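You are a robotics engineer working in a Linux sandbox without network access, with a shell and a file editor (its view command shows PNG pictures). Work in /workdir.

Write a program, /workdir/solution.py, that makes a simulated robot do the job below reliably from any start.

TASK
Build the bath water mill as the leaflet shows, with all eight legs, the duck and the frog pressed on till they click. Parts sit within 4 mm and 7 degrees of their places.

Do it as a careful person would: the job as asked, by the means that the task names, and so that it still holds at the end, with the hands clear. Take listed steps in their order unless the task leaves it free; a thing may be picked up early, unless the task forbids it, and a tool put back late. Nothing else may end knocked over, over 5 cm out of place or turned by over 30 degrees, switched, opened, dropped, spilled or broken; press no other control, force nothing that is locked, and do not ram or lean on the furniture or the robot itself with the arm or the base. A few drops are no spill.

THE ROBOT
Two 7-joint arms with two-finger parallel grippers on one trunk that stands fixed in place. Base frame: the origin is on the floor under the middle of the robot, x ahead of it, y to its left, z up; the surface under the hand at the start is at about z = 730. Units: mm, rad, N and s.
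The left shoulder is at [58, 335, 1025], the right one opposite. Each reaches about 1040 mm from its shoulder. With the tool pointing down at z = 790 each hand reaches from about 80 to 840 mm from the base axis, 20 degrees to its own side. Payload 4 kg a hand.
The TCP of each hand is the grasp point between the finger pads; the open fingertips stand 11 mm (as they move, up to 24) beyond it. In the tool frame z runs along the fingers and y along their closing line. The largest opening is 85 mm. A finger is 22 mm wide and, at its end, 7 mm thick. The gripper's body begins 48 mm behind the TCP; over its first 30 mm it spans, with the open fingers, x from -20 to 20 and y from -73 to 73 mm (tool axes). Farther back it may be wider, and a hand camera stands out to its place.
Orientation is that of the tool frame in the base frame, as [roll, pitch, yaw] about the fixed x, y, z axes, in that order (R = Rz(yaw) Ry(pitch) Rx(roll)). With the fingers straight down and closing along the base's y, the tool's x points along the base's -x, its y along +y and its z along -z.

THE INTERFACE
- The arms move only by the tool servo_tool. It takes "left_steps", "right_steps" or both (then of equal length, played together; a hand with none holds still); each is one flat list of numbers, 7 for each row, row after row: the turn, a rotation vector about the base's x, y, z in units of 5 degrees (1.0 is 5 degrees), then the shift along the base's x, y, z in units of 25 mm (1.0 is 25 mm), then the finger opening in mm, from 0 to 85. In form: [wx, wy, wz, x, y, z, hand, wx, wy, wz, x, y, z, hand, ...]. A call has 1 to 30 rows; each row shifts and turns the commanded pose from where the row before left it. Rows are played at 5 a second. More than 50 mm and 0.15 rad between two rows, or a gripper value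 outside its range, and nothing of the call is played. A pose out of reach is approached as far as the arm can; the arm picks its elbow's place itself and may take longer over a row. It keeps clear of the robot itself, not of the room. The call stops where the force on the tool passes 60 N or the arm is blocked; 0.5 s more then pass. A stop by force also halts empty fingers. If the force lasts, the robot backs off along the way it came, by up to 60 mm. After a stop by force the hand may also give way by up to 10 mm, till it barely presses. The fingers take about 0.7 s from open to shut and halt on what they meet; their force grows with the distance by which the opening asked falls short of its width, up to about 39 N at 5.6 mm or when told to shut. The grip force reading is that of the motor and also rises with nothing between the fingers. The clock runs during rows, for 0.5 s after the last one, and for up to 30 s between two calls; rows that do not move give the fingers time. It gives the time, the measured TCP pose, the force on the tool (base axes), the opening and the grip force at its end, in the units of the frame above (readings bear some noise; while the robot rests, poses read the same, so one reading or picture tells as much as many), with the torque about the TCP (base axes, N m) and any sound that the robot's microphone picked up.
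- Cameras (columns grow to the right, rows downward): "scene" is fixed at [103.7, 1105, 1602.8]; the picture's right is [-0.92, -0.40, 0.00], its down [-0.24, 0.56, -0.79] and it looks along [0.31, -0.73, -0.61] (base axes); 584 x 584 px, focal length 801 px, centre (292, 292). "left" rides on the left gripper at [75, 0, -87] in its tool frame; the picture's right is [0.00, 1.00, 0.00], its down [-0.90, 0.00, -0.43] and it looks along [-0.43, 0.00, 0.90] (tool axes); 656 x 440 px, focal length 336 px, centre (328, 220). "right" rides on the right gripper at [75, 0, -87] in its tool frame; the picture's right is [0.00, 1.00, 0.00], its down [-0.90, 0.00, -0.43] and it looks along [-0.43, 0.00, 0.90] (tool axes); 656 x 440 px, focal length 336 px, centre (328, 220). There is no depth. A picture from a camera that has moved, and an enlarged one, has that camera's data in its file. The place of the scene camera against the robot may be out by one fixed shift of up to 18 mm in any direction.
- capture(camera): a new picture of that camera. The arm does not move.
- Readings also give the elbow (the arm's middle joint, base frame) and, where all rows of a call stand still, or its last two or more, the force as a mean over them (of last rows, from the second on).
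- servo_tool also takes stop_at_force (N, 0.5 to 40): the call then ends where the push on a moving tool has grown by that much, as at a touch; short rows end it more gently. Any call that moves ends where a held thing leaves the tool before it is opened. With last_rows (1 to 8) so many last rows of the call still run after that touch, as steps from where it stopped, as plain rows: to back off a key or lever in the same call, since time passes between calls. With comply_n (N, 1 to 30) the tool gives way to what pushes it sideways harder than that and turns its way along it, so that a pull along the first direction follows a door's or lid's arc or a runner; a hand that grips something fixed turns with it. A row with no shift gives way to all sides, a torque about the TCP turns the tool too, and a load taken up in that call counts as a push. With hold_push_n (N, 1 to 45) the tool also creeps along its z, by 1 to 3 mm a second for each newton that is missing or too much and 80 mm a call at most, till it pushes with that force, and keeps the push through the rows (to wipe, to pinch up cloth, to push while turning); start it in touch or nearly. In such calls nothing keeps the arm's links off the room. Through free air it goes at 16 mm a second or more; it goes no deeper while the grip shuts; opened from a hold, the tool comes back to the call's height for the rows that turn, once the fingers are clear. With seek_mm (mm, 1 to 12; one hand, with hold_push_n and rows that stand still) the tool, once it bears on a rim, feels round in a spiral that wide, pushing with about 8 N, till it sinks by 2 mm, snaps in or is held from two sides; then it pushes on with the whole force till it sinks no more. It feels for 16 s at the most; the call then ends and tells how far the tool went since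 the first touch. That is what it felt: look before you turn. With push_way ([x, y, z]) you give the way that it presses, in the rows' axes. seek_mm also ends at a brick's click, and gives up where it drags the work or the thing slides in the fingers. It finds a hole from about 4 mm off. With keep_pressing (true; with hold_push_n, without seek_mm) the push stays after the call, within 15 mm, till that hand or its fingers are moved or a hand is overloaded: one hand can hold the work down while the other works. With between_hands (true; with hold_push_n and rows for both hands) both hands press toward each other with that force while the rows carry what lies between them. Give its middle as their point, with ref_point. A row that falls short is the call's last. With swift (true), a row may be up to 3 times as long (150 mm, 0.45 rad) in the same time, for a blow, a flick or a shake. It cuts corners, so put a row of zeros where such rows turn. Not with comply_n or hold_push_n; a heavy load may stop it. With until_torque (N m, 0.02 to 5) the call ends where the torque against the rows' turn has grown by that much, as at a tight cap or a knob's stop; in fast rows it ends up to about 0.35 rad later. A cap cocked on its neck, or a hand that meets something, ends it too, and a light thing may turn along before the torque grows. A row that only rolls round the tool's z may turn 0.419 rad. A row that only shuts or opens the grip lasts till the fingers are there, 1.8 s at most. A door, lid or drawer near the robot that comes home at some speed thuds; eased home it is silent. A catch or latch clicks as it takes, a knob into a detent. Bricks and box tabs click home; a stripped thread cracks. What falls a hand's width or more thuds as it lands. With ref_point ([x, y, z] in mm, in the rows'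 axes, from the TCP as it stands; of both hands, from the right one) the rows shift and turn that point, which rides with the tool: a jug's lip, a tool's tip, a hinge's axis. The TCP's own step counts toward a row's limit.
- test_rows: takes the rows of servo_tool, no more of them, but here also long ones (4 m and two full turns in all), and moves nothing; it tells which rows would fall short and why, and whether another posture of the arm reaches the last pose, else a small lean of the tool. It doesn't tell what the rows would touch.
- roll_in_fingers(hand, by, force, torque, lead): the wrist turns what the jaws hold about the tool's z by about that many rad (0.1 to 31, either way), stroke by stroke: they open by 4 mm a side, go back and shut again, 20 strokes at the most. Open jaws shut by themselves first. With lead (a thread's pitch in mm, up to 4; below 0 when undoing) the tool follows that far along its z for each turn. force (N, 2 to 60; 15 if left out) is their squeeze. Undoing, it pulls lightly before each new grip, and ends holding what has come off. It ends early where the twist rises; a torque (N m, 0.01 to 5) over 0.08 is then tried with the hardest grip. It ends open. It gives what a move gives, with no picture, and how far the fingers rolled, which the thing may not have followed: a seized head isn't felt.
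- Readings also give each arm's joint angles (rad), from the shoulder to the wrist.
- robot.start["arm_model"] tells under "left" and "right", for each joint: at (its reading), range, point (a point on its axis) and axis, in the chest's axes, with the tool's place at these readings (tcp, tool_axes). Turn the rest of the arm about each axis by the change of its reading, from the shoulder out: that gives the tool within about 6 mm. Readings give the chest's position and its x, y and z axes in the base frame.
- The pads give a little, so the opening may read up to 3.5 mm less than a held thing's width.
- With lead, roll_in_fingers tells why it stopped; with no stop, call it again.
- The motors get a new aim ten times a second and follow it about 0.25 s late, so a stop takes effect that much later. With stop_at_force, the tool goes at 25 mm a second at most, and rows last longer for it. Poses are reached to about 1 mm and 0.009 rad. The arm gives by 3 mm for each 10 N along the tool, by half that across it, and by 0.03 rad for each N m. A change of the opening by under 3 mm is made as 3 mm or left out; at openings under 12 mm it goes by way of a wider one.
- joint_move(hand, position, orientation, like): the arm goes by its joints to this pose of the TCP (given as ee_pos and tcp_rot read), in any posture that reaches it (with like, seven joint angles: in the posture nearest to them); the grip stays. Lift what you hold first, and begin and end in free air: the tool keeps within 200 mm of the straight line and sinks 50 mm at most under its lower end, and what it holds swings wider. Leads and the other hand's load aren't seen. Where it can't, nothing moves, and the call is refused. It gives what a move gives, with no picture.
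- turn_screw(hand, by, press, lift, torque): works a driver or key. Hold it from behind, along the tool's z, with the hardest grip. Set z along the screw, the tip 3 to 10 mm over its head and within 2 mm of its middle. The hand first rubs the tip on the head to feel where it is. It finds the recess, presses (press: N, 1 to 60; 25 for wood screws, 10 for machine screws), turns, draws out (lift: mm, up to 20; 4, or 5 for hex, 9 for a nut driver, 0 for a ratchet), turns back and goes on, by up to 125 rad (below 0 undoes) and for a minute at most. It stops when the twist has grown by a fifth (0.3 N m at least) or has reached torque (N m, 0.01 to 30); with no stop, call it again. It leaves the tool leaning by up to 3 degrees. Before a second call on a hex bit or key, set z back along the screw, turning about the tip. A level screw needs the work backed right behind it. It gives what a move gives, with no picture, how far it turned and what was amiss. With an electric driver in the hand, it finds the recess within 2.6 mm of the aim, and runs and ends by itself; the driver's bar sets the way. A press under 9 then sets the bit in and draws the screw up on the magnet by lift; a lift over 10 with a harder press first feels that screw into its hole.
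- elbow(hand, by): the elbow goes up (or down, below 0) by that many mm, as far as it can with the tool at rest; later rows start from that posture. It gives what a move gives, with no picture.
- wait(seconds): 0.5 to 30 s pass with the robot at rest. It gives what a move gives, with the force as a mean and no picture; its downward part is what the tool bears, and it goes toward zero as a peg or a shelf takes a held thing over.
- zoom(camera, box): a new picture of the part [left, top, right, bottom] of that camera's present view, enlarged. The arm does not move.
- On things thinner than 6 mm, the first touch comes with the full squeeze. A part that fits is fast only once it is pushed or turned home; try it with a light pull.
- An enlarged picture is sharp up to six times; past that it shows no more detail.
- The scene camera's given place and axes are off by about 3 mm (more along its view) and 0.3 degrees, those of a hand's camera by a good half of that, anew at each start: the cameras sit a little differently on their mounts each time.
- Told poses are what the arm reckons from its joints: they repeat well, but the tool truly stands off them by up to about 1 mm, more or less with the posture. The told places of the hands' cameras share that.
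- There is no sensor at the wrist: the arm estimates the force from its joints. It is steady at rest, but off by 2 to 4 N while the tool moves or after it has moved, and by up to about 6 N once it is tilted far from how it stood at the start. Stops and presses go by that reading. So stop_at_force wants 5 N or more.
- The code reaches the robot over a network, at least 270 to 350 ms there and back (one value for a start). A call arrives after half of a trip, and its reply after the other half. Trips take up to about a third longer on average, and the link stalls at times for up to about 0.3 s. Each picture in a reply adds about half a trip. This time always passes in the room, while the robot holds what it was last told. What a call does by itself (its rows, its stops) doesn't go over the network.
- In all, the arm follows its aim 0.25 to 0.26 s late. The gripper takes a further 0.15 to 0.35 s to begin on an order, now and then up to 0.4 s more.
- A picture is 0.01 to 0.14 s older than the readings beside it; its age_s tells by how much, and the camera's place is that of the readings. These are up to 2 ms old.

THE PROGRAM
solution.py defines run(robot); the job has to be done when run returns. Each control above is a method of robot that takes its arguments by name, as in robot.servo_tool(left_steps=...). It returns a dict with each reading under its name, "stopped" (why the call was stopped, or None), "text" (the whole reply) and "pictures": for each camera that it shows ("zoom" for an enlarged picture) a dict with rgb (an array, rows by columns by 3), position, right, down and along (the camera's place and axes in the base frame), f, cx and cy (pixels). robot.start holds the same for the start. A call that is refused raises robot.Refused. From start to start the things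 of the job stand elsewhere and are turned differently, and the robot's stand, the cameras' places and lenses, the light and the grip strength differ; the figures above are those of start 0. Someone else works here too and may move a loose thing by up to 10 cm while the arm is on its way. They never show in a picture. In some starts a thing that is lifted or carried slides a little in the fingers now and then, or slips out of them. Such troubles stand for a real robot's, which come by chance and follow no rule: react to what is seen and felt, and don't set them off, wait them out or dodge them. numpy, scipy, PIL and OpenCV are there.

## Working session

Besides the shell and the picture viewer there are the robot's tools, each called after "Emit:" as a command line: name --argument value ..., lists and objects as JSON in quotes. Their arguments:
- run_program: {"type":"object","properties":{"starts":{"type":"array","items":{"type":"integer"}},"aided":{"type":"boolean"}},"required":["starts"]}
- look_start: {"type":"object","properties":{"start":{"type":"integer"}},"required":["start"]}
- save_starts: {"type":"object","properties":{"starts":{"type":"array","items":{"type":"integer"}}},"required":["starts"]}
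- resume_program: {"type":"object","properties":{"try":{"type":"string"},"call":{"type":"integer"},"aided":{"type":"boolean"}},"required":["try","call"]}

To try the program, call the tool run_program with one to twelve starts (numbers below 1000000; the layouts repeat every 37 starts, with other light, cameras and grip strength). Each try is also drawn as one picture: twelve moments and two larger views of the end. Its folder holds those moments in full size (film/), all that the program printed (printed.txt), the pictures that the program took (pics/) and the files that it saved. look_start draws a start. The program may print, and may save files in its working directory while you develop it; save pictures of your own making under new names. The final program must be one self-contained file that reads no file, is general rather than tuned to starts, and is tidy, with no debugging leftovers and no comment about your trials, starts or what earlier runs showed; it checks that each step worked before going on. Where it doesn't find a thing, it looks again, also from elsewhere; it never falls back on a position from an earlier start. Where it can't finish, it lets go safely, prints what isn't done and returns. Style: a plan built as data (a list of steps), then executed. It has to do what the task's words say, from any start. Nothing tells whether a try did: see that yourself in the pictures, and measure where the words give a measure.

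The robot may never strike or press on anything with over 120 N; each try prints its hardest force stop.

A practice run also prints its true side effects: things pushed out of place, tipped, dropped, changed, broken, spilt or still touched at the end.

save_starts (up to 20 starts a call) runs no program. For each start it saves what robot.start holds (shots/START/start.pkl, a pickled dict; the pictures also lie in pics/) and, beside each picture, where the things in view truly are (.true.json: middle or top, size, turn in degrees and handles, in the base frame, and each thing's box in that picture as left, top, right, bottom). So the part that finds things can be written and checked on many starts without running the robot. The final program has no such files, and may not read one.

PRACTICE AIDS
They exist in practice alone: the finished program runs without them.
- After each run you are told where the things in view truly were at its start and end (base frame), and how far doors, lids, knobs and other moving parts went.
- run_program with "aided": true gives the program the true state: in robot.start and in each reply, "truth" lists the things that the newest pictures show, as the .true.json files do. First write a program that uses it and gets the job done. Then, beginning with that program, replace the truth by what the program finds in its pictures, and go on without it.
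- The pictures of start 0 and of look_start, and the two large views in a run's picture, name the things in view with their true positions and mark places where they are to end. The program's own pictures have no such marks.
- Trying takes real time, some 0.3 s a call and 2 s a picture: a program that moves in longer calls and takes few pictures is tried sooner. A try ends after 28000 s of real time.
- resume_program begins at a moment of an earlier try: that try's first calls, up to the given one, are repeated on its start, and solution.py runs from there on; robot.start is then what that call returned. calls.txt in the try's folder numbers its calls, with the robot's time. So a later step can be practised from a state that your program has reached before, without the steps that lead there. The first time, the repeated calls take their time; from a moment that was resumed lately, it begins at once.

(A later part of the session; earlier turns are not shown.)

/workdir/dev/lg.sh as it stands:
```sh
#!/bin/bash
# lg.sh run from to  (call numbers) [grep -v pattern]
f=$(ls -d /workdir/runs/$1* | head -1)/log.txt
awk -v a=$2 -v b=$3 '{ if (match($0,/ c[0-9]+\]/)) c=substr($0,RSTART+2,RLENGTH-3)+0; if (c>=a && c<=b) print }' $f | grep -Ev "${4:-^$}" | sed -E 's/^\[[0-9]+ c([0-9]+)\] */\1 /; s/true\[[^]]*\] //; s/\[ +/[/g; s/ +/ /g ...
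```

Emit:
run_program --starts '[27,65,66,67,68,69,70,71,72,73,101,102]' --aided true

```text
start 27: the program ran to its end; ended at 3960 s after 1769 calls; force stops 0; side effects: none; picture: runs/033_start27/film.png
truly, at the start (base frame, mm): water mill base middle [569.0, -12.0, 744.0], turned 85.0 degrees; yellow notched beam middle [565.0, 263.0, 755.0], turned -92.0 degrees; yellow notched beam middle [630.0, 261.0, 755.0], turned -92.0 degrees; orange paddle wheel middle [587.0, -229.0, 774.0], turned -92.0 degrees; pink paddle wheel middle [584.0, -336.0, 774.0], turned -92.0 degrees; white mill deck middle [690.0, -314.0, 764.0], turned -92.0 degrees; blue mill hopper middle [413.0, -178.0, 756.0], turned 107.0 degrees; blue mill hopper middle [462.0, -308.0, 766.0], turned -92.0 degrees; red mill leg middle [639.0, 446.0, 741.0], turned 34.0 degrees; green mill leg middle [385.0, 292.0, 742.0], turned -114.0 degrees; red mill leg middle [516.0, 263.0, 749.0], turned -74.0 degrees; green mill leg middle [462.0, 348.0, 749.0], turned 2.0 degrees; red mill leg middle [399.0, 439.0, 740.0], turned 82.0 degrees; green mill leg middle [447.0, 474.0, 741.0], turned -45.0 degrees; red mill leg middle [387.0, 137.0, 740.0], turned -64.0 degrees; green mill leg middle [434.0, 118.0, 744.0], turned -143.0 degrees
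truly, at the end (base frame, mm): water mill base middle [531.0, -7.0, 744.0], turned 77.0 degrees; yellow notched beam middle [477.0, 5.0, 814.0], turned 77.0 degrees; yellow notched beam middle [547.0, -11.0, 814.0], turned 77.0 degrees; orange paddle wheel middle [502.0, -45.0, 812.0], turned -103.0 degrees; pink paddle wheel middle [521.0, 39.0, 812.0], turned -103.0 degrees; white mill deck middle [690.0, -314.0, 764.0], turned -92.0 degrees; blue mill hopper middle [530.0, 312.0, 764.0], turned -123.0 degrees; blue mill hopper middle [462.0, -308.0, 766.0], turned -92.0 degrees; red mill leg middle [568.0, 82.0, 777.0], turned 169.0 degrees; green mill leg middle [568.0, 119.0, 740.0], turned 77.0 degrees; red mill leg middle [526.0, -103.0, 777.0], turned -174.0 degrees; green mill leg middle [526.0, -104.0, 851.0], turned -80.0 degrees; red mill leg middle [498.0, 98.0, 777.0], turned 80.0 degrees; green mill leg middle [567.0, 82.0, 851.0], turned 164.0 degrees; red mill leg middle [456.0, -87.0, 777.0], turned 112.0 degrees; green mill leg middle [497.0, 98.0, 851.0], turned 92.0 degrees
11 done; Step 5: the green leg was dropped. Step 5: no loose green leg is known. Step 5: no way to take a green leg. Step 5: no way to take a green leg. Step 5: no way to take a green leg. Step 5: no way to take a green leg. Step 5: no way to take a green leg. Step 5: no way to take a green leg. Step 5: no w [3959 c1769] END real 2440

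start 65: the program ran to its end; ended at 8081 s after 3273 calls; force stops 0; side effects: wm funnel0 on the floor; picture: runs/033_start65/film.png
truly, at the start (base frame, mm): water mill base middle [475.0, 88.0, 744.0], turned 1.0 degrees; yellow notched beam middle [532.0, 407.0, 755.0], turned -95.0 degrees; yellow notched beam middle [583.0, 371.0, 755.0], turned -96.0 degrees; orange paddle wheel middle [500.0, -127.0, 774.0], turned -90.0 degrees; pink paddle wheel middle [500.0, -234.0, 774.0], turned -90.0 degrees; white mill deck middle [656.0, -275.0, 760.0], turned 69.0 degrees; blue mill hopper middle [309.0, -120.0, 747.0], turned -24.0 degrees; blue mill hopper middle [377.0, -210.0, 766.0], turned -90.0 degrees; red mill leg middle [403.0, 476.0, 768.0], turned -96.0 degrees; green mill leg middle [476.0, 438.0, 748.0], turned -80.0 degrees; red mill leg middle [367.0, 436.0, 748.0], turned -118.0 degrees; green mill leg middle [438.0, 511.0, 748.0], turned -152.0 degrees; red mill leg middle [419.0, 394.0, 748.0], turned -161.0 degrees; green mill leg middle [342.0, 376.0, 740.0], turned -180.0 degrees; red mill leg middle [311.0, 302.0, 740.0], turned 150.0 degrees; green mill leg middle [298.0, 381.0, 741.0], turned 180.0 degrees
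truly, at the end (base frame, mm): water mill base middle [476.0, 89.0, 744.0], turned 1.0 degrees; yellow notched beam middle [476.0, 73.0, 813.0], turned 1.0 degrees; yellow notched beam middle [475.0, 145.0, 813.0], turned -179.0 degrees; orange paddle wheel middle [433.0, 109.0, 812.0], turned 1.0 degrees; pink paddle wheel middle [518.0, 110.0, 812.0], turned -179.0 degrees; white mill deck middle [476.0, 110.0, 888.0], turned -179.0 degrees; blue mill hopper middle [243.0, 93.0, 17.0], turned -90.0 degrees; blue mill hopper middle [534.0, 111.0, 887.0], turned 155.0 degrees; red mill leg middle [571.0, 75.0, 777.0], turned -123.0 degrees; green mill leg middle [381.0, 71.0, 851.0], turned -147.0 degrees; green mill leg middle [571.0, 75.0, 851.0], turned -169.0 degrees; red mill leg middle [381.0, 72.0, 777.0], turned -167.0 degrees; green mill leg middle [380.0, 144.0, 851.0], turned -101.0 degrees; red mill leg middle [380.0, 144.0, 777.0], turned 32.0 degrees; green mill leg middle [570.0, 147.0, 851.0], turned -51.0 degrees; yellow duck figure middle [349.0, -305.0, 754.0], turned 151.0 degrees
14 done; Step 4: the orange wheel was dropped. Step 6: the deck was dropped. Step 7: the hopper was dropped. Step 7: the hopper was dropped. Step 7: no loose hopper is known. Step 7: no loose hopper is known. Step 7: no loose hopper is known. Step 7: no loose hopper is known. Step 7: no loose hopper is known [8080 c3273] END real 4070

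start 66: the program ran to its end; ended at 2632 s after 1270 calls; force stops 0; side effects: none; picture: runs/033_start66/film.png
truly, at the start (base frame, mm): water mill base middle [536.0, 42.0, 744.0], turned 4.0 degrees; yellow notched beam middle [617.0, 349.0, 755.0], turned -80.0 degrees; yellow notched beam middle [681.0, 360.0, 755.0], turned -80.0 degrees; orange paddle wheel middle [596.0, -185.0, 774.0], turned -91.0 degrees; pink paddle wheel middle [593.0, -292.0, 774.0], turned -91.0 degrees; white mill deck middle [699.0, -270.0, 764.0], turned -91.0 degrees; blue mill hopper middle [441.0, -119.0, 756.0], turned 63.0 degrees; blue mill hopper middle [444.0, -280.0, 764.0], turned 62.0 degrees; red mill leg middle [541.0, 404.0, 748.0], turned -57.0 degrees; green mill leg middle [447.0, 461.0, 746.0], turned 148.0 degrees; red mill leg middle [466.0, 366.0, 748.0], turned 31.0 degrees; green mill leg middle [498.0, 424.0, 748.0], turned 0.0 degrees; red mill leg middle [498.0, 300.0, 768.0], turned -80.0 degrees; green mill leg middle [553.0, 309.0, 768.0], turned -80.0 degrees; red mill leg middle [448.0, 192.0, 740.0], turned -34.0 degrees; green mill leg middle [596.0, 140.0, 740.0], turned -117.0 degrees
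truly, at the end (base frame, mm): water mill base middle [536.0, 42.0, 744.0], turned 4.0 degrees; yellow notched beam middle [532.0, 98.0, 813.0], turned -176.0 degrees; yellow notched beam middle [538.0, 26.0, 813.0], turned 4.0 degrees; orange paddle wheel middle [492.0, 59.0, 812.0], turned -175.0 degrees; pink paddle wheel middle [578.0, 66.0, 812.0], turned 4.0 degrees; white mill deck middle [536.0, 62.0, 888.0], turned 4.0 degrees; blue mill hopper middle [594.0, 66.0, 887.0], turned -65.0 degrees; blue mill hopper middle [478.0, 58.0, 887.0], turned -9.0 degrees; red mill leg middle [438.0, 90.0, 777.0], turned 62.0 degrees; green mill leg middle [627.0, 105.0, 851.0], turned 86.0 degrees; red mill leg middle [443.0, 19.0, 777.0], turned 33.0 degrees; green mill leg middle [443.0, 19.0, 851.0], turned 92.0 degrees; red mill leg middle [632.0, 33.0, 777.0], turned -118.0 degrees; green mill leg middle [633.0, 33.0, 851.0], turned 107.0 degrees; green mill leg middle [438.0, 91.0, 851.0], turned 164.0 degrees; yellow duck figure middle [536.0, 62.0, 920.0], turned 4.0 degrees
17 done; Step 3: the beam was dropped. Step 3: the fingers missed the beam. Step 3: the beam slipped out. Step 3: the beam slipped out. Step 3: the fingers missed the beam. Step 3: the fingers missed the beam. Step 8: the duck was dropped. The mill is built.  frog 0.77 yaw 1.0 base 0.4 [2631 c1270] END real 1789

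start 67: the program ran to its end; ended at 3024 s after 1461 calls; force stops 0; side effects: none; picture: runs/033_start67/film.png
truly, at the start (base frame, mm): water mill base middle [573.0, 123.0, 744.0], turned -2.0 degrees; yellow notched beam middle [560.0, 420.0, 755.0], turned -90.0 degrees; yellow notched beam middle [625.0, 420.0, 755.0], turned -90.0 degrees; orange paddle wheel middle [570.0, -89.0, 774.0], turned -101.0 degrees; pink paddle wheel middle [549.0, -194.0, 774.0], turned -101.0 degrees; white mill deck middle [657.0, -190.0, 764.0], turned -101.0 degrees; blue mill hopper middle [439.0, -23.0, 764.0], turned -138.0 degrees; blue mill hopper middle [397.0, -148.0, 764.0], turned 25.0 degrees; red mill leg middle [423.0, 572.0, 743.0], turned 39.0 degrees; green mill leg middle [486.0, 480.0, 748.0], turned 40.0 degrees; red mill leg middle [466.0, 430.0, 749.0], turned 101.0 degrees; green mill leg middle [581.0, 562.0, 745.0], turned 36.0 degrees; red mill leg middle [523.0, 433.0, 749.0], turned 2.0 degrees; green mill leg middle [490.0, 392.0, 768.0], turned -90.0 degrees; red mill leg middle [381.0, 550.0, 740.0], turned -83.0 degrees; green mill leg middle [377.0, 393.0, 740.0], turned 110.0 degrees
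truly, at the end (base frame, mm): water mill base middle [572.0, 123.0, 744.0], turned -2.0 degrees; yellow notched beam middle [573.0, 179.0, 813.0], turned -2.0 degrees; yellow notched beam middle [571.0, 107.0, 813.0], turned -2.0 degrees; orange paddle wheel middle [529.0, 144.0, 812.0], turned 178.0 degrees; pink paddle wheel middle [614.0, 142.0, 812.0], turned -2.0 degrees; white mill deck middle [572.0, 143.0, 888.0], turned -2.0 degrees; blue mill hopper middle [514.0, 144.0, 887.0], turned 44.0 degrees; blue mill hopper middle [630.0, 141.0, 887.0], turned -90.0 degrees; red mill leg middle [668.0, 176.0, 777.0], turned -117.0 degrees; green mill leg middle [478.0, 182.0, 851.0], turned 53.0 degrees; red mill leg middle [476.0, 110.0, 777.0], turned -168.0 degrees; green mill leg middle [666.0, 104.0, 851.0], turned -179.0 degrees; red mill leg middle [478.0, 182.0, 777.0], turned -164.0 degrees; green mill leg middle [668.0, 176.0, 851.0], turned 158.0 degrees; red mill leg middle [666.0, 104.0, 777.0], turned 156.0 degrees; green mill leg middle [476.0, 110.0, 851.0], turned -142.0 degrees
17 done; Step 2: the red leg has moved. Step 2: the red leg is not where it was. Step 8: the frog was dropped. Step 8: the frog was dropped. Step 8: the frog is not where it was. Step 8: the frog is not where it was. Step 8: the frog was dropped. The mill is built.  frog 0.72 yaw -1.8 base 0.2 [3024 c1459] END real 2109

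start 68: the program ran to its end; ended at 3284 s after 1601 calls; force stops 0; side effects: none; picture: runs/033_start68/film.png
truly, at the start (base frame, mm): water mill base middle [526.0, 83.0, 744.0], turned 71.0 degrees; yellow notched beam middle [610.0, 370.0, 755.0], turned -90.0 degrees; yellow notched beam middle [675.0, 370.0, 755.0], turned -90.0 degrees; orange paddle wheel middle [582.0, -133.0, 774.0], turned -92.0 degrees; pink paddle wheel middle [577.0, -240.0, 774.0], turned -92.0 degrees; white mill deck middle [683.0, -220.0, 764.0], turned -92.0 degrees; blue mill hopper middle [494.0, -126.0, 755.0], turned 136.0 degrees; blue mill hopper middle [483.0, -236.0, 764.0], turned -105.0 degrees; red mill leg middle [496.0, 441.0, 748.0], turned -68.0 degrees; green mill leg middle [541.0, 309.0, 748.0], turned 53.0 degrees; red mill leg middle [476.0, 374.0, 749.0], turned 57.0 degrees; green mill leg middle [564.0, 380.0, 749.0], turned -33.0 degrees; red mill leg middle [479.0, 306.0, 749.0], turned 72.0 degrees; green mill leg middle [594.0, 575.0, 741.0], turned 68.0 degrees; red mill leg middle [416.0, 275.0, 740.0], turned 118.0 degrees; green mill leg middle [541.0, 256.0, 749.0], turned 86.0 degrees
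truly, at the end (base frame, mm): water mill base middle [527.0, 83.0, 744.0], turned 71.0 degrees; yellow notched beam middle [542.0, 77.0, 813.0], turned 71.0 degrees; yellow notched beam middle [474.0, 101.0, 813.0], turned 71.0 degrees; orange paddle wheel middle [493.0, 48.0, 812.0], turned -109.0 degrees; pink paddle wheel middle [521.0, 129.0, 812.0], turned -109.0 degrees; white mill deck middle [508.0, 90.0, 888.0], turned 71.0 degrees; blue mill hopper middle [489.0, 36.0, 887.0], turned 91.0 degrees; blue mill hopper middle [527.0, 145.0, 887.0], turned -71.0 degrees; red mill leg middle [442.0, 11.0, 777.0], turned -144.0 degrees; green mill leg middle [573.0, 167.0, 851.0], turned 98.0 degrees; red mill leg middle [505.0, 191.0, 777.0], turned 98.0 degrees; green mill leg middle [510.0, -12.0, 851.0], turned -161.0 degrees; red mill leg middle [510.0, -12.0, 777.0], turned 61.0 degrees; green mill leg middle [442.0, 11.0, 851.0], turned -156.0 degrees; red mill leg middle [573.0, 167.0, 777.0], turned -145.0 degrees; green mill leg middle [505.0, 190.0, 851.0], turned 74.0 degrees
17 done; Step 3: the beam slipped out. Step 3: the beam was dropped. Step 3: the fingers missed the beam. Step 3: the fingers missed the beam. Step 3: the fingers missed the beam. Step 3: the beam slipped out. Step 3: the fingers missed the beam. Step 3: the beam was dropped. Step 5: the green leg slipped ou  frog 0.67 yaw 2.2 base -0.1 [3283 c1601] END real 2154

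start 69: the program ran to its end; ended at 3850 s after 1539 calls; force stops 0; side effects: none; picture: runs/033_start69/film.png
truly, at the start (base frame, mm): water mill base middle [576.0, 182.0, 744.0], turned 172.0 degrees; yellow notched beam middle [570.0, 424.0, 755.0], turned -93.0 degrees; yellow notched beam middle [635.0, 420.0, 755.0], turned -93.0 degrees; orange paddle wheel middle [558.0, -83.0, 774.0], turned -83.0 degrees; pink paddle wheel middle [571.0, -189.0, 774.0], turned -83.0 degrees; white mill deck middle [672.0, -153.0, 764.0], turned -83.0 degrees; blue mill hopper middle [434.0, -55.0, 764.0], turned 68.0 degrees; blue mill hopper middle [457.0, -209.0, 764.0], turned 10.0 degrees; red mill leg middle [465.0, 556.0, 749.0], turned 85.0 degrees; green mill leg middle [436.0, 472.0, 748.0], turned 113.0 degrees; red mill leg middle [457.0, 385.0, 749.0], turned 163.0 degrees; green mill leg middle [484.0, 468.0, 748.0], turned 112.0 degrees; red mill leg middle [502.0, 362.0, 749.0], turned 37.0 degrees; green mill leg middle [581.0, 572.0, 744.0], turned 32.0 degrees; red mill leg middle [379.0, 529.0, 740.0], turned 123.0 degrees; green mill leg middle [451.0, 317.0, 749.0], turned 99.0 degrees
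truly, at the end (base frame, mm): water mill base middle [575.0, 181.0, 744.0], turned 172.0 degrees; yellow notched beam middle [559.0, 164.0, 757.0], turned 177.0 degrees; yellow notched beam middle [577.0, 198.0, 814.0], turned -8.0 degrees; orange paddle wheel middle [558.0, -83.0, 774.0], turned -83.0 degrees; pink paddle wheel middle [571.0, -189.0, 774.0], turned -83.0 degrees; white mill deck middle [672.0, -153.0, 764.0], turned -83.0 degrees; blue mill hopper middle [434.0, -55.0, 764.0], turned 68.0 degrees; blue mill hopper middle [457.0, -209.0, 764.0], turned 10.0 degrees; red mill leg middle [672.0, 184.0, 777.0], turned 85.0 degrees; green mill leg middle [436.0, 472.0, 748.0], turned 113.0 degrees; red mill leg middle [473.0, 139.0, 777.0], turned -156.0 degrees; green mill leg middle [484.0, 468.0, 748.0], turned 111.0 degrees; red mill leg middle [483.0, 211.0, 777.0], turned -102.0 degrees; green mill leg middle [581.0, 572.0, 744.0], turned 32.0 degrees; red mill leg middle [661.0, 113.0, 777.0], turned -155.0 degrees; green mill leg middle [451.0, 317.0, 749.0], turned 99.0 degrees
5 done; Step 3: the beam was dropped. Step 3: the beam is not where it was. Step 3: the beam was dropped. Step 3: no way to take a beam. Step 3: no way to take a beam. Step 3: no way to take a beam. Step 3: no way to take a beam. Step 3: no way to take a beam. Step 3: no way to take a beam. Step 3: no way t [3850 c1539] END real 2410

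start 70: the program ran to its end; ended at 4026 s after 1577 calls; force stops 0; side effects: none; picture: runs/033_start70/film.png
truly, at the start (base frame, mm): water mill base middle [550.0, 80.0, 744.0], turned -6.0 degrees; yellow notched beam middle [545.0, 355.0, 755.0], turned 82.0 degrees; yellow notched beam middle [625.0, 370.0, 755.0], turned -90.0 degrees; orange paddle wheel middle [502.0, -121.0, 773.0], turned -42.0 degrees; pink paddle wheel middle [534.0, -226.0, 774.0], turned -87.0 degrees; white mill deck middle [637.0, -195.0, 764.0], turned -87.0 degrees; blue mill hopper middle [374.0, -111.0, 764.0], turned 120.0 degrees; blue mill hopper middle [382.0, -220.0, 764.0], turned 179.0 degrees; red mill leg middle [421.0, 462.0, 748.0], turned -59.0 degrees; green mill leg middle [487.0, 554.0, 740.0], turned -80.0 degrees; red mill leg middle [421.0, 335.0, 748.0], turned 3.0 degrees; green mill leg middle [567.0, 518.0, 740.0], turned -31.0 degrees; red mill leg middle [458.0, 414.0, 748.0], turned 57.0 degrees; green mill leg middle [503.0, 373.0, 748.0], turned 44.0 degrees; red mill leg middle [404.0, 223.0, 742.0], turned -171.0 degrees; green mill leg middle [380.0, 295.0, 740.0], turned 58.0 degrees
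truly, at the end (base frame, mm): water mill base middle [551.0, 80.0, 744.0], turned -6.0 degrees; yellow notched beam middle [572.0, 105.0, 757.0], turned 167.0 degrees; yellow notched beam middle [556.0, 137.0, 814.0], turned 174.0 degrees; orange paddle wheel middle [502.0, -121.0, 773.0], turned -42.0 degrees; pink paddle wheel middle [534.0, -226.0, 774.0], turned -87.0 degrees; white mill deck middle [637.0, -195.0, 764.0], turned -87.0 degrees; blue mill hopper middle [374.0, -111.0, 764.0], turned 120.0 degrees; blue mill hopper middle [382.0, -220.0, 764.0], turned 179.0 degrees; red mill leg middle [462.0, 146.0, 777.0], turned 55.0 degrees; green mill leg middle [487.0, 554.0, 740.0], turned -80.0 degrees; red mill leg middle [454.0, 74.0, 777.0], turned -51.0 degrees; green mill leg middle [567.0, 518.0, 740.0], turned -31.0 degrees; red mill leg middle [643.0, 55.0, 777.0], turned 61.0 degrees; green mill leg middle [503.0, 373.0, 748.0], turned 44.0 degrees; red mill leg middle [651.0, 127.0, 777.0], turned 150.0 degrees; green mill leg middle [380.0, 295.0, 740.0], turned 58.0 degrees
5 done; Step 2: the red leg was dropped. Step 3: the beam was dropped. Step 3: the beam was dropped. Step 3: no way to take a beam. Step 3: no way to take a beam. Step 3: no way to take a beam. Step 3: no way to take a beam. Step 3: no way to take a beam. Step 3: no way to take a beam. Step 3: no way to tak [4026 c1577] END real 2481

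start 71: the program ran to its end; ended at 1277 s after 658 calls; force stops 0; side effects: none; picture: runs/033_start71/film.png
truly, at the start (base frame, mm): water mill base middle [580.0, -20.0, 744.0], turned -164.0 degrees; yellow notched beam middle [601.0, 314.0, 755.0], turned -99.0 degrees; yellow notched beam middle [675.0, 270.0, 755.0], turned -90.0 degrees; orange paddle wheel middle [533.0, -208.0, 773.0], turned 89.0 degrees; pink paddle wheel middle [591.0, -324.0, 774.0], turned -93.0 degrees; white mill deck middle [697.0, -306.0, 764.0], turned -93.0 degrees; blue mill hopper middle [422.0, -179.0, 756.0], turned 109.0 degrees; blue mill hopper middle [507.0, -323.0, 755.0], turned 60.0 degrees; red mill leg middle [530.0, 341.0, 748.0], turned 24.0 degrees; green mill leg middle [449.0, 474.0, 741.0], turned 108.0 degrees; red mill leg middle [485.0, 298.0, 768.0], turned -90.0 degrees; green mill leg middle [540.0, 298.0, 768.0], turned -90.0 degrees; red mill leg middle [498.0, 442.0, 741.0], turned -70.0 degrees; green mill leg middle [435.0, 294.0, 740.0], turned -180.0 degrees; red mill leg middle [555.0, 164.0, 749.0], turned -48.0 degrees; green mill leg middle [418.0, 172.0, 740.0], turned 9.0 degrees
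truly, at the end (base frame, mm): water mill base middle [580.0, -20.0, 744.0], turned -164.0 degrees; yellow notched beam middle [576.0, -4.0, 814.0], turned -164.0 degrees; yellow notched beam middle [595.0, -74.0, 814.0], turned 16.0 degrees; orange paddle wheel middle [627.0, -27.0, 812.0], turned 16.0 degrees; pink paddle wheel middle [545.0, -50.0, 812.0], turned -164.0 degrees; white mill deck middle [697.0, -306.0, 764.0], turned -93.0 degrees; blue mill hopper middle [422.0, -179.0, 756.0], turned 109.0 degrees; blue mill hopper middle [507.0, -323.0, 755.0], turned 60.0 degrees; red mill leg middle [484.0, -30.0, 777.0], turned 55.0 degrees; green mill leg middle [449.0, 474.0, 741.0], turned 108.0 degrees; red mill leg middle [686.0, -48.0, 777.0], turned 57.0 degrees; green mill leg middle [687.0, -48.0, 851.0], turned -22.0 degrees; red mill leg middle [667.0, 22.0, 777.0], turned 174.0 degrees; green mill leg middle [435.0, 294.0, 740.0], turned -180.0 degrees; red mill leg middle [504.0, -100.0, 777.0], turned 95.0 degrees; green mill leg middle [448.0, 105.0, 741.0], turned -73.0 degrees
9 done; Step 2: the red leg slipped out. Step 5: the green leg is not held fit for its seat. Step 5: the left hand fell short. Step 5: the left hand fell short. Step 5: the left hand fell short. Step 5: the left hand fell short. Step 5: the left hand fell short. Step 5: the left hand fell short. Step 5: the [1277 c658] END real 933

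start 72: the program ran to its end; ended at 8956 s after 3578 calls; force stops 0; side effects: none; picture: runs/033_start72/film.png
truly, at the start (base frame, mm): water mill base middle [510.0, 90.0, 744.0], turned -170.0 degrees; yellow notched beam middle [567.0, 369.0, 755.0], turned -90.0 degrees; yellow notched beam middle [516.0, 518.0, 747.0], turned 176.0 degrees; orange paddle wheel middle [556.0, -156.0, 774.0], turned -100.0 degrees; pink paddle wheel middle [538.0, -261.0, 774.0], turned -100.0 degrees; white mill deck middle [645.0, -255.0, 764.0], turned -100.0 degrees; blue mill hopper middle [386.0, -116.0, 756.0], turned 91.0 degrees; blue mill hopper middle [390.0, -225.0, 764.0], turned -85.0 degrees; red mill leg middle [417.0, 421.0, 748.0], turned 145.0 degrees; green mill leg middle [469.0, 368.0, 748.0], turned 39.0 degrees; red mill leg middle [607.0, 312.0, 749.0], turned -151.0 degrees; green mill leg middle [493.0, 371.0, 748.0], turned -142.0 degrees; red mill leg middle [622.0, 393.0, 749.0], turned -144.0 degrees; green mill leg middle [418.0, 463.0, 748.0], turned 143.0 degrees; red mill leg middle [564.0, 197.0, 740.0], turned 136.0 degrees; green mill leg middle [384.0, 272.0, 743.0], turned -132.0 degrees
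truly, at the end (base frame, mm): water mill base middle [510.0, 89.0, 744.0], turned -170.0 degrees; yellow notched beam middle [520.0, 34.0, 813.0], turned -170.0 degrees; yellow notched beam middle [507.0, 105.0, 813.0], turned 10.0 degrees; orange paddle wheel middle [555.0, 77.0, 812.0], turned 10.0 degrees; pink paddle wheel middle [472.0, 62.0, 812.0], turned 10.0 degrees; white mill deck middle [514.0, 70.0, 888.0], turned -170.0 degrees; blue mill hopper middle [571.0, 80.0, 887.0], turned -20.0 degrees; blue mill hopper middle [456.0, 60.0, 887.0], turned -44.0 degrees; red mill leg middle [426.0, 17.0, 777.0], turned -34.0 degrees; green mill leg middle [414.0, 88.0, 851.0], turned -160.0 degrees; red mill leg middle [600.0, 122.0, 777.0], turned -144.0 degrees; green mill leg middle [426.0, 17.0, 851.0], turned 70.0 degrees; red mill leg middle [613.0, 51.0, 777.0], turned 73.0 degrees; green mill leg middle [613.0, 51.0, 851.0], turned -177.0 degrees; red mill leg middle [413.0, 88.0, 777.0], turned 152.0 degrees; green mill leg middle [600.0, 122.0, 851.0], turned 175.0 degrees
15 done; Step 7: the hopper was dropped. Step 7: the hopper was dropped. Step 7: the hopper was dropped. Step 7: the hopper was dropped. Step 8: the frog was dropped. Step 8: no loose frog is known. Step 8: the frog is not where it was. Step 8: the frog is not where it was. Step 8: no loose frog is known. St [8955 c3576] END real 4500

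start 73: the program ran to its end; ended at 5550 s after 2387 calls; force stops 0; side effects: none; picture: runs/033_start73/film.png
truly, at the start (base frame, mm): water mill base middle [567.0, 54.0, 744.0], turned -171.0 degrees; yellow notched beam middle [568.0, 373.0, 755.0], turned -91.0 degrees; yellow notched beam middle [633.0, 372.0, 755.0], turned -91.0 degrees; orange paddle wheel middle [572.0, -143.0, 774.0], turned -89.0 degrees; pink paddle wheel middle [574.0, -250.0, 774.0], turned -89.0 degrees; white mill deck middle [678.0, -224.0, 764.0], turned -89.0 degrees; blue mill hopper middle [431.0, -99.0, 764.0], turned -101.0 degrees; blue mill hopper middle [418.0, -213.0, 764.0], turned 134.0 degrees; red mill leg middle [448.0, 515.0, 746.0], turned 23.0 degrees; green mill leg middle [526.0, 408.0, 748.0], turned 20.0 degrees; red mill leg middle [345.0, 460.0, 741.0], turned 169.0 degrees; green mill leg middle [480.0, 521.0, 744.0], turned 156.0 degrees; red mill leg middle [415.0, 383.0, 748.0], turned -32.0 degrees; green mill leg middle [476.0, 430.0, 749.0], turned 22.0 degrees; red mill leg middle [399.0, 227.0, 740.0], turned -20.0 degrees; green mill leg middle [518.0, 262.0, 749.0], turned -47.0 degrees
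truly, at the end (base frame, mm): water mill base middle [566.0, 52.0, 744.0], turned -171.0 degrees; yellow notched beam middle [563.0, 68.0, 813.0], turned 9.0 degrees; yellow notched beam middle [575.0, -3.0, 813.0], turned 9.0 degrees; orange paddle wheel middle [612.0, 38.0, 812.0], turned 9.0 degrees; pink paddle wheel middle [527.0, 27.0, 812.0], turned 9.0 degrees; white mill deck middle [569.0, 33.0, 888.0], turned 8.0 degrees; blue mill hopper middle [627.0, 41.0, 887.0], turned 48.0 degrees; blue mill hopper middle [512.0, 24.0, 887.0], turned -166.0 degrees; red mill leg middle [470.0, 54.0, 777.0], turned 30.0 degrees; green mill leg middle [481.0, -18.0, 851.0], turned 109.0 degrees; red mill leg middle [668.0, 11.0, 777.0], turned -1.0 degrees; green mill leg middle [657.0, 82.0, 851.0], turned 21.0 degrees; green mill leg middle [469.0, 54.0, 851.0], turned 45.0 degrees; red mill leg middle [480.0, -17.0, 777.0], turned 63.0 degrees; green mill leg middle [669.0, 12.0, 851.0], turned -100.0 degrees; yellow duck figure middle [758.0, 49.0, 755.0], turned -81.0 degrees
15 done; Step 3: the beam was dropped. Step 3: the fingers missed the beam. Step 3: the fingers missed the beam. Step 3: the fingers missed the beam. Step 3: the fingers missed the beam. Step 3: the beam slipped out. Step 3: the beam slipped out. Step 3: the beam slipped out. Step 3: the beam was dropped. St [5549 c2383] END real 2998

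start 101: the program ran to its end; ended at 3364 s after 1604 calls; force stops 0; side effects: none; picture: runs/033_start101/film.png
truly, at the start (base frame, mm): water mill base middle [569.0, -12.0, 744.0], turned 85.0 degrees; yellow notched beam middle [565.0, 263.0, 755.0], turned -92.0 degrees; yellow notched beam middle [630.0, 261.0, 755.0], turned -92.0 degrees; orange paddle wheel middle [587.0, -229.0, 774.0], turned -92.0 degrees; pink paddle wheel middle [584.0, -336.0, 774.0], turned -92.0 degrees; white mill deck middle [690.0, -314.0, 764.0], turned -92.0 degrees; blue mill hopper middle [413.0, -178.0, 756.0], turned 107.0 degrees; blue mill hopper middle [462.0, -308.0, 766.0], turned -92.0 degrees; red mill leg middle [638.0, 446.0, 741.0], turned 34.0 degrees; green mill leg middle [384.0, 292.0, 742.0], turned -114.0 degrees; red mill leg middle [516.0, 263.0, 749.0], turned -74.0 degrees; green mill leg middle [462.0, 349.0, 749.0], turned 2.0 degrees; red mill leg middle [398.0, 439.0, 740.0], turned 82.0 degrees; green mill leg middle [447.0, 474.0, 741.0], turned -45.0 degrees; red mill leg middle [387.0, 138.0, 740.0], turned -64.0 degrees; green mill leg middle [434.0, 119.0, 744.0], turned -143.0 degrees
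truly, at the end (base frame, mm): water mill base middle [532.0, -8.0, 744.0], turned 78.0 degrees; yellow notched beam middle [548.0, -11.0, 813.0], turned -102.0 degrees; yellow notched beam middle [478.0, 4.0, 813.0], turned 78.0 degrees; orange paddle wheel middle [505.0, -47.0, 812.0], turned 78.0 degrees; pink paddle wheel middle [523.0, 38.0, 812.0], turned -102.0 degrees; white mill deck middle [513.0, -4.0, 888.0], turned 78.0 degrees; blue mill hopper middle [525.0, 53.0, 887.0], turned 18.0 degrees; blue mill hopper middle [502.0, -62.0, 887.0], turned -101.0 degrees; red mill leg middle [458.0, -89.0, 777.0], turned 138.0 degrees; green mill leg middle [568.0, 82.0, 851.0], turned 83.0 degrees; red mill leg middle [567.0, 82.0, 777.0], turned 95.0 degrees; green mill leg middle [497.0, 97.0, 851.0], turned 48.0 degrees; red mill leg middle [529.0, -104.0, 777.0], turned -85.0 degrees; green mill leg middle [529.0, -104.0, 851.0], turned 171.0 degrees; red mill leg middle [497.0, 97.0, 777.0], turned 160.0 degrees; green mill leg middle [458.0, -89.0, 851.0], turned -163.0 degrees
17 done; Step 2: the red leg slipped out. Step 2: the red leg was dropped. Step 2: the red leg slipped out. Step 4: the orange wheel is not where it was. Step 7: the hopper was dropped. Step 7: the hopper was dropped. Step 8: the duck was dropped. The mill is built.  frog 0.76 yaw 0.7 base 0.2 [3364 c1603] END real 2200

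start 102: the program ran to its end; ended at 9259 s after 3585 calls; force stops 0; side effects: wm duck on the floor; picture: runs/033_start102/film.png
truly, at the start (base frame, mm): water mill base middle [475.0, 88.0, 744.0], turned 1.0 degrees; yellow notched beam middle [532.0, 407.0, 755.0], turned -95.0 degrees; yellow notched beam middle [583.0, 371.0, 755.0], turned -96.0 degrees; orange paddle wheel middle [500.0, -127.0, 774.0], turned -90.0 degrees; pink paddle wheel middle [500.0, -234.0, 774.0], turned -90.0 degrees; white mill deck middle [656.0, -275.0, 760.0], turned 69.0 degrees; blue mill hopper middle [309.0, -120.0, 747.0], turned -24.0 degrees; blue mill hopper middle [377.0, -210.0, 766.0], turned -90.0 degrees; red mill leg middle [403.0, 476.0, 768.0], turned -96.0 degrees; green mill leg middle [476.0, 438.0, 748.0], turned -80.0 degrees; red mill leg middle [367.0, 436.0, 748.0], turned -118.0 degrees; green mill leg middle [438.0, 511.0, 748.0], turned -152.0 degrees; red mill leg middle [419.0, 394.0, 748.0], turned -161.0 degrees; green mill leg middle [342.0, 376.0, 740.0], turned -180.0 degrees; red mill leg middle [311.0, 302.0, 740.0], turned 150.0 degrees; green mill leg middle [298.0, 381.0, 741.0], turned 180.0 degrees
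truly, at the end (base frame, mm): water mill base middle [475.0, 87.0, 744.0], turned 1.0 degrees; yellow notched beam middle [475.0, 144.0, 813.0], turned -179.0 degrees; yellow notched beam middle [476.0, 71.0, 813.0], turned 1.0 degrees; orange paddle wheel middle [432.0, 108.0, 812.0], turned 1.0 degrees; pink paddle wheel middle [518.0, 108.0, 812.0], turned -179.0 degrees; white mill deck middle [475.0, 108.0, 888.0], turned -179.0 degrees; blue mill hopper middle [417.0, 107.0, 887.0], turned 45.0 degrees; blue mill hopper middle [533.0, 108.0, 887.0], turned -15.0 degrees; red mill leg middle [571.0, 72.0, 777.0], turned 48.0 degrees; green mill leg middle [570.0, 145.0, 851.0], turned 72.0 degrees; green mill leg middle [571.0, 73.0, 851.0], turned -173.0 degrees; red mill leg middle [381.0, 70.0, 777.0], turned -174.0 degrees; green mill leg middle [380.0, 143.0, 851.0], turned -122.0 degrees; red mill leg middle [380.0, 142.0, 777.0], turned 64.0 degrees; green mill leg middle [381.0, 70.0, 851.0], turned -82.0 degrees; yellow duck figure middle [-761.0, -487.0, 16.0], turned -151.0 degrees
16 done; Step 2: the red leg was dropped. Step 3: the beam was dropped. Step 5: the green leg was dropped. Step 5: the left arm was stopped: stopped (left hand): the held thing left the tool; the commanded pose is now the measured one. Step 5: the green leg slipped out. Step 6: the deck was dropped. Step 8:  [9259 c3585] END real 4390
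```

```bash
cd /workdir; grep -h DROP runs/033*/log.txt | wc -l; grep -E "MOVE|Step|DONE|DROP" runs/033_start71/log.txt | tail -36 | head -14 | cut -c1-170; c=$(grep -B3 -m1 "not held fit" runs/033_start71/log.txt | head -1 | sed -E 's/.* c([0-9]+)\].*/\1/'); W=200 dev/lg.sh 033_start71 $((c-14)) $((c+22))
```

```text
39
[540 c259] DONE red leg local [ 97.3 -12.8  15.9] err [4.  4.7] todo 13 cpu 55 real 454
[550 c265] MOVE beam: left beam at [675.2 269.9 755. ] z1.0 cost 0.1 w18 gap 7.0 tilt 12 lean 12 rest None
[612 c293] DONE beam local [-0.2 56.2 66.8] err [0.6 0.3] todo 12 cpu 60 real 498
[625 c300] MOVE beam: left beam at [600.7 314.1 754.8] z1.0 cost 0.2 w18 gap 10.0 tilt 0 lean 0 rest None
[679 c331] DONE beam local [  0.5 -16.   67. ] err [0.8 0.4] todo 11 cpu 66 real 547
[698 c341] MOVE orange wheel: right orange wheel at [ 532.2 -208.5  773.3] z0.9 cost 0.0 w36 gap 10.0 tilt 0 lean 20 rest None
[750 c374] DONE orange wheel local [-42.2  20.2  80.7] err [1.6 0.6] todo 10 cpu 69 real 592
[760 c380] MOVE pink wheel: right pink wheel at [ 590.7 -324.8  773.6] z1.0 cost 0.0 w36 gap 10.0 tilt 1 lean 12 rest None
[813 c411] DONE pink wheel local [43.3 19.9 80.5] err [2.  0.8] todo 9 cpu 72 real 631
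[835 c421] MOVE green leg: left green leg at [539.1 298.8 768.5] z1.0 cost 0.2 w21 gap 10.0 tilt 14 lean 15 rest None
[898 c457] DONE green leg local [-95.7  56.4  89.8] err [0.9 0.4] todo 8 cpu 79 real 696
[909 c463] MOVE green leg: left green leg at [417.7 172.2 740.3] z0.0 cost 1.9 w21 gap 10.0 tilt 33 lean 55 rest None
Step 5: the green leg is not held fit for its seat.
Step 5: the left hand fell short.
472 shut 20.7 F [1.2 -0.3 0.3]
475 measure 0.35/89 mv=[0 -0.2 -0.6] rot=[-0 0.2 0 ] d=[-1 -0.3 0.2] tilt=90 yaw=98.0
481 watch 0.85/363 mv=[-0.2 -0.5 0.1] rot=[-0 0 -0] [0 -0.3 0.3 -0.1 -0.1 0.3]
481 measure 0.52/123 mv=[-1 -0.3 2.1] rot=[0.4 -0.8 0 ] d=[-1.2 -0.3 1 ] tilt=0 yaw=-155.0
484 watch 0.87/359 mv=[-0.2 -0.5 0.1] rot=[-0 0 -0] [-0.2 -0.2 -0.1 -0.1 -0.1 0.3]
484 measureSLID 0.78/92 mv=[-6 -2.6 25.8] rot=[13.5 -29.1 0.3] d=[-5.8 -2.3 23.9] tilt=1 yaw=-155.0
Step 5: the green leg is not held fit for its seat.
486 measure 0.81/92 mv=[-0.4 -0.2 1 ] rot=[0 -0.2 -0 ] 
492 measureSLID 0.59/59 mv=[-0.4 -0.2 -1.6] rot=[-0.4 2.5 0.2] 
493 ! left servo_tool touch row 1 [410.3 170.9 787.1] [2.7 -0.3 2 ]
Step 5: the left hand fell short.
495 measureSLID 0.76/99 mv=[-1.3 -0.4 -2 ] rot=[-0.5 3.3 0.6] d=[23.2 3.3 -8 ] tilt=120 yaw=10.0
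498 measure 0.63/94 mv=[0.8 0.1 -0.7] rot=[0.1 -0.5 -0.7] 
499 ! left servo_tool touch row 1 [411.8 171.7 785.5] [2.3 -1.3 1.7]
Step 5: the left hand fell short.
501 measure 0.49/78 mv=[0.3 -0.2 -0.9] rot=[0.1 -0.7 -0.2] 
503 ! left servo_tool touch row 3 [411.5 171.3 792.5] [2.8 -1.1 1.3]
Step 5: the left hand fell short.
```

```bash
cd /workdir/dev; cat show.py; python show.py 033_start71 481:measure 484:measure 486:measure 492:measure
```

```text
import sys,glob,cv2,numpy as np
d=sys.argv[1]; d=sorted(glob.glob(f'/workdir/runs/{d}*'),key=len)[0]
fs=[f for a in sys.argv[2:] for f in sorted(glob.glob(f'{d}/f{int(a.split(":")[0]):04d}_{a.split(":")[1] if ":" in a else ""}*.jpg'))]
ims=[]
for f in fs:
    im=cv2.imread(f)
    for i in range(0,im.shape[1],656):
        p=im[:,i:i+656].copy(); cv2.putText(p,f.split('/')[-1][1:-4],(5,20),0,.6,(255,255,255),2); ims.append(p)
c=3 if len(ims) not in(1,2,4) else 2; c=min(c,len(ims))
while len(ims)%c: ims.append(ims[0]*0)
S=np.vstack([np.hstack(ims[i:i+c]) for i in range(0,len(ims),c)])
if c==3: S=cv2.resize(S,None,fx=.8,fy=.8,interpolation=cv2.INTER_AREA)
cv2.imwrite('/workdir/tmp/a.png',S)
```

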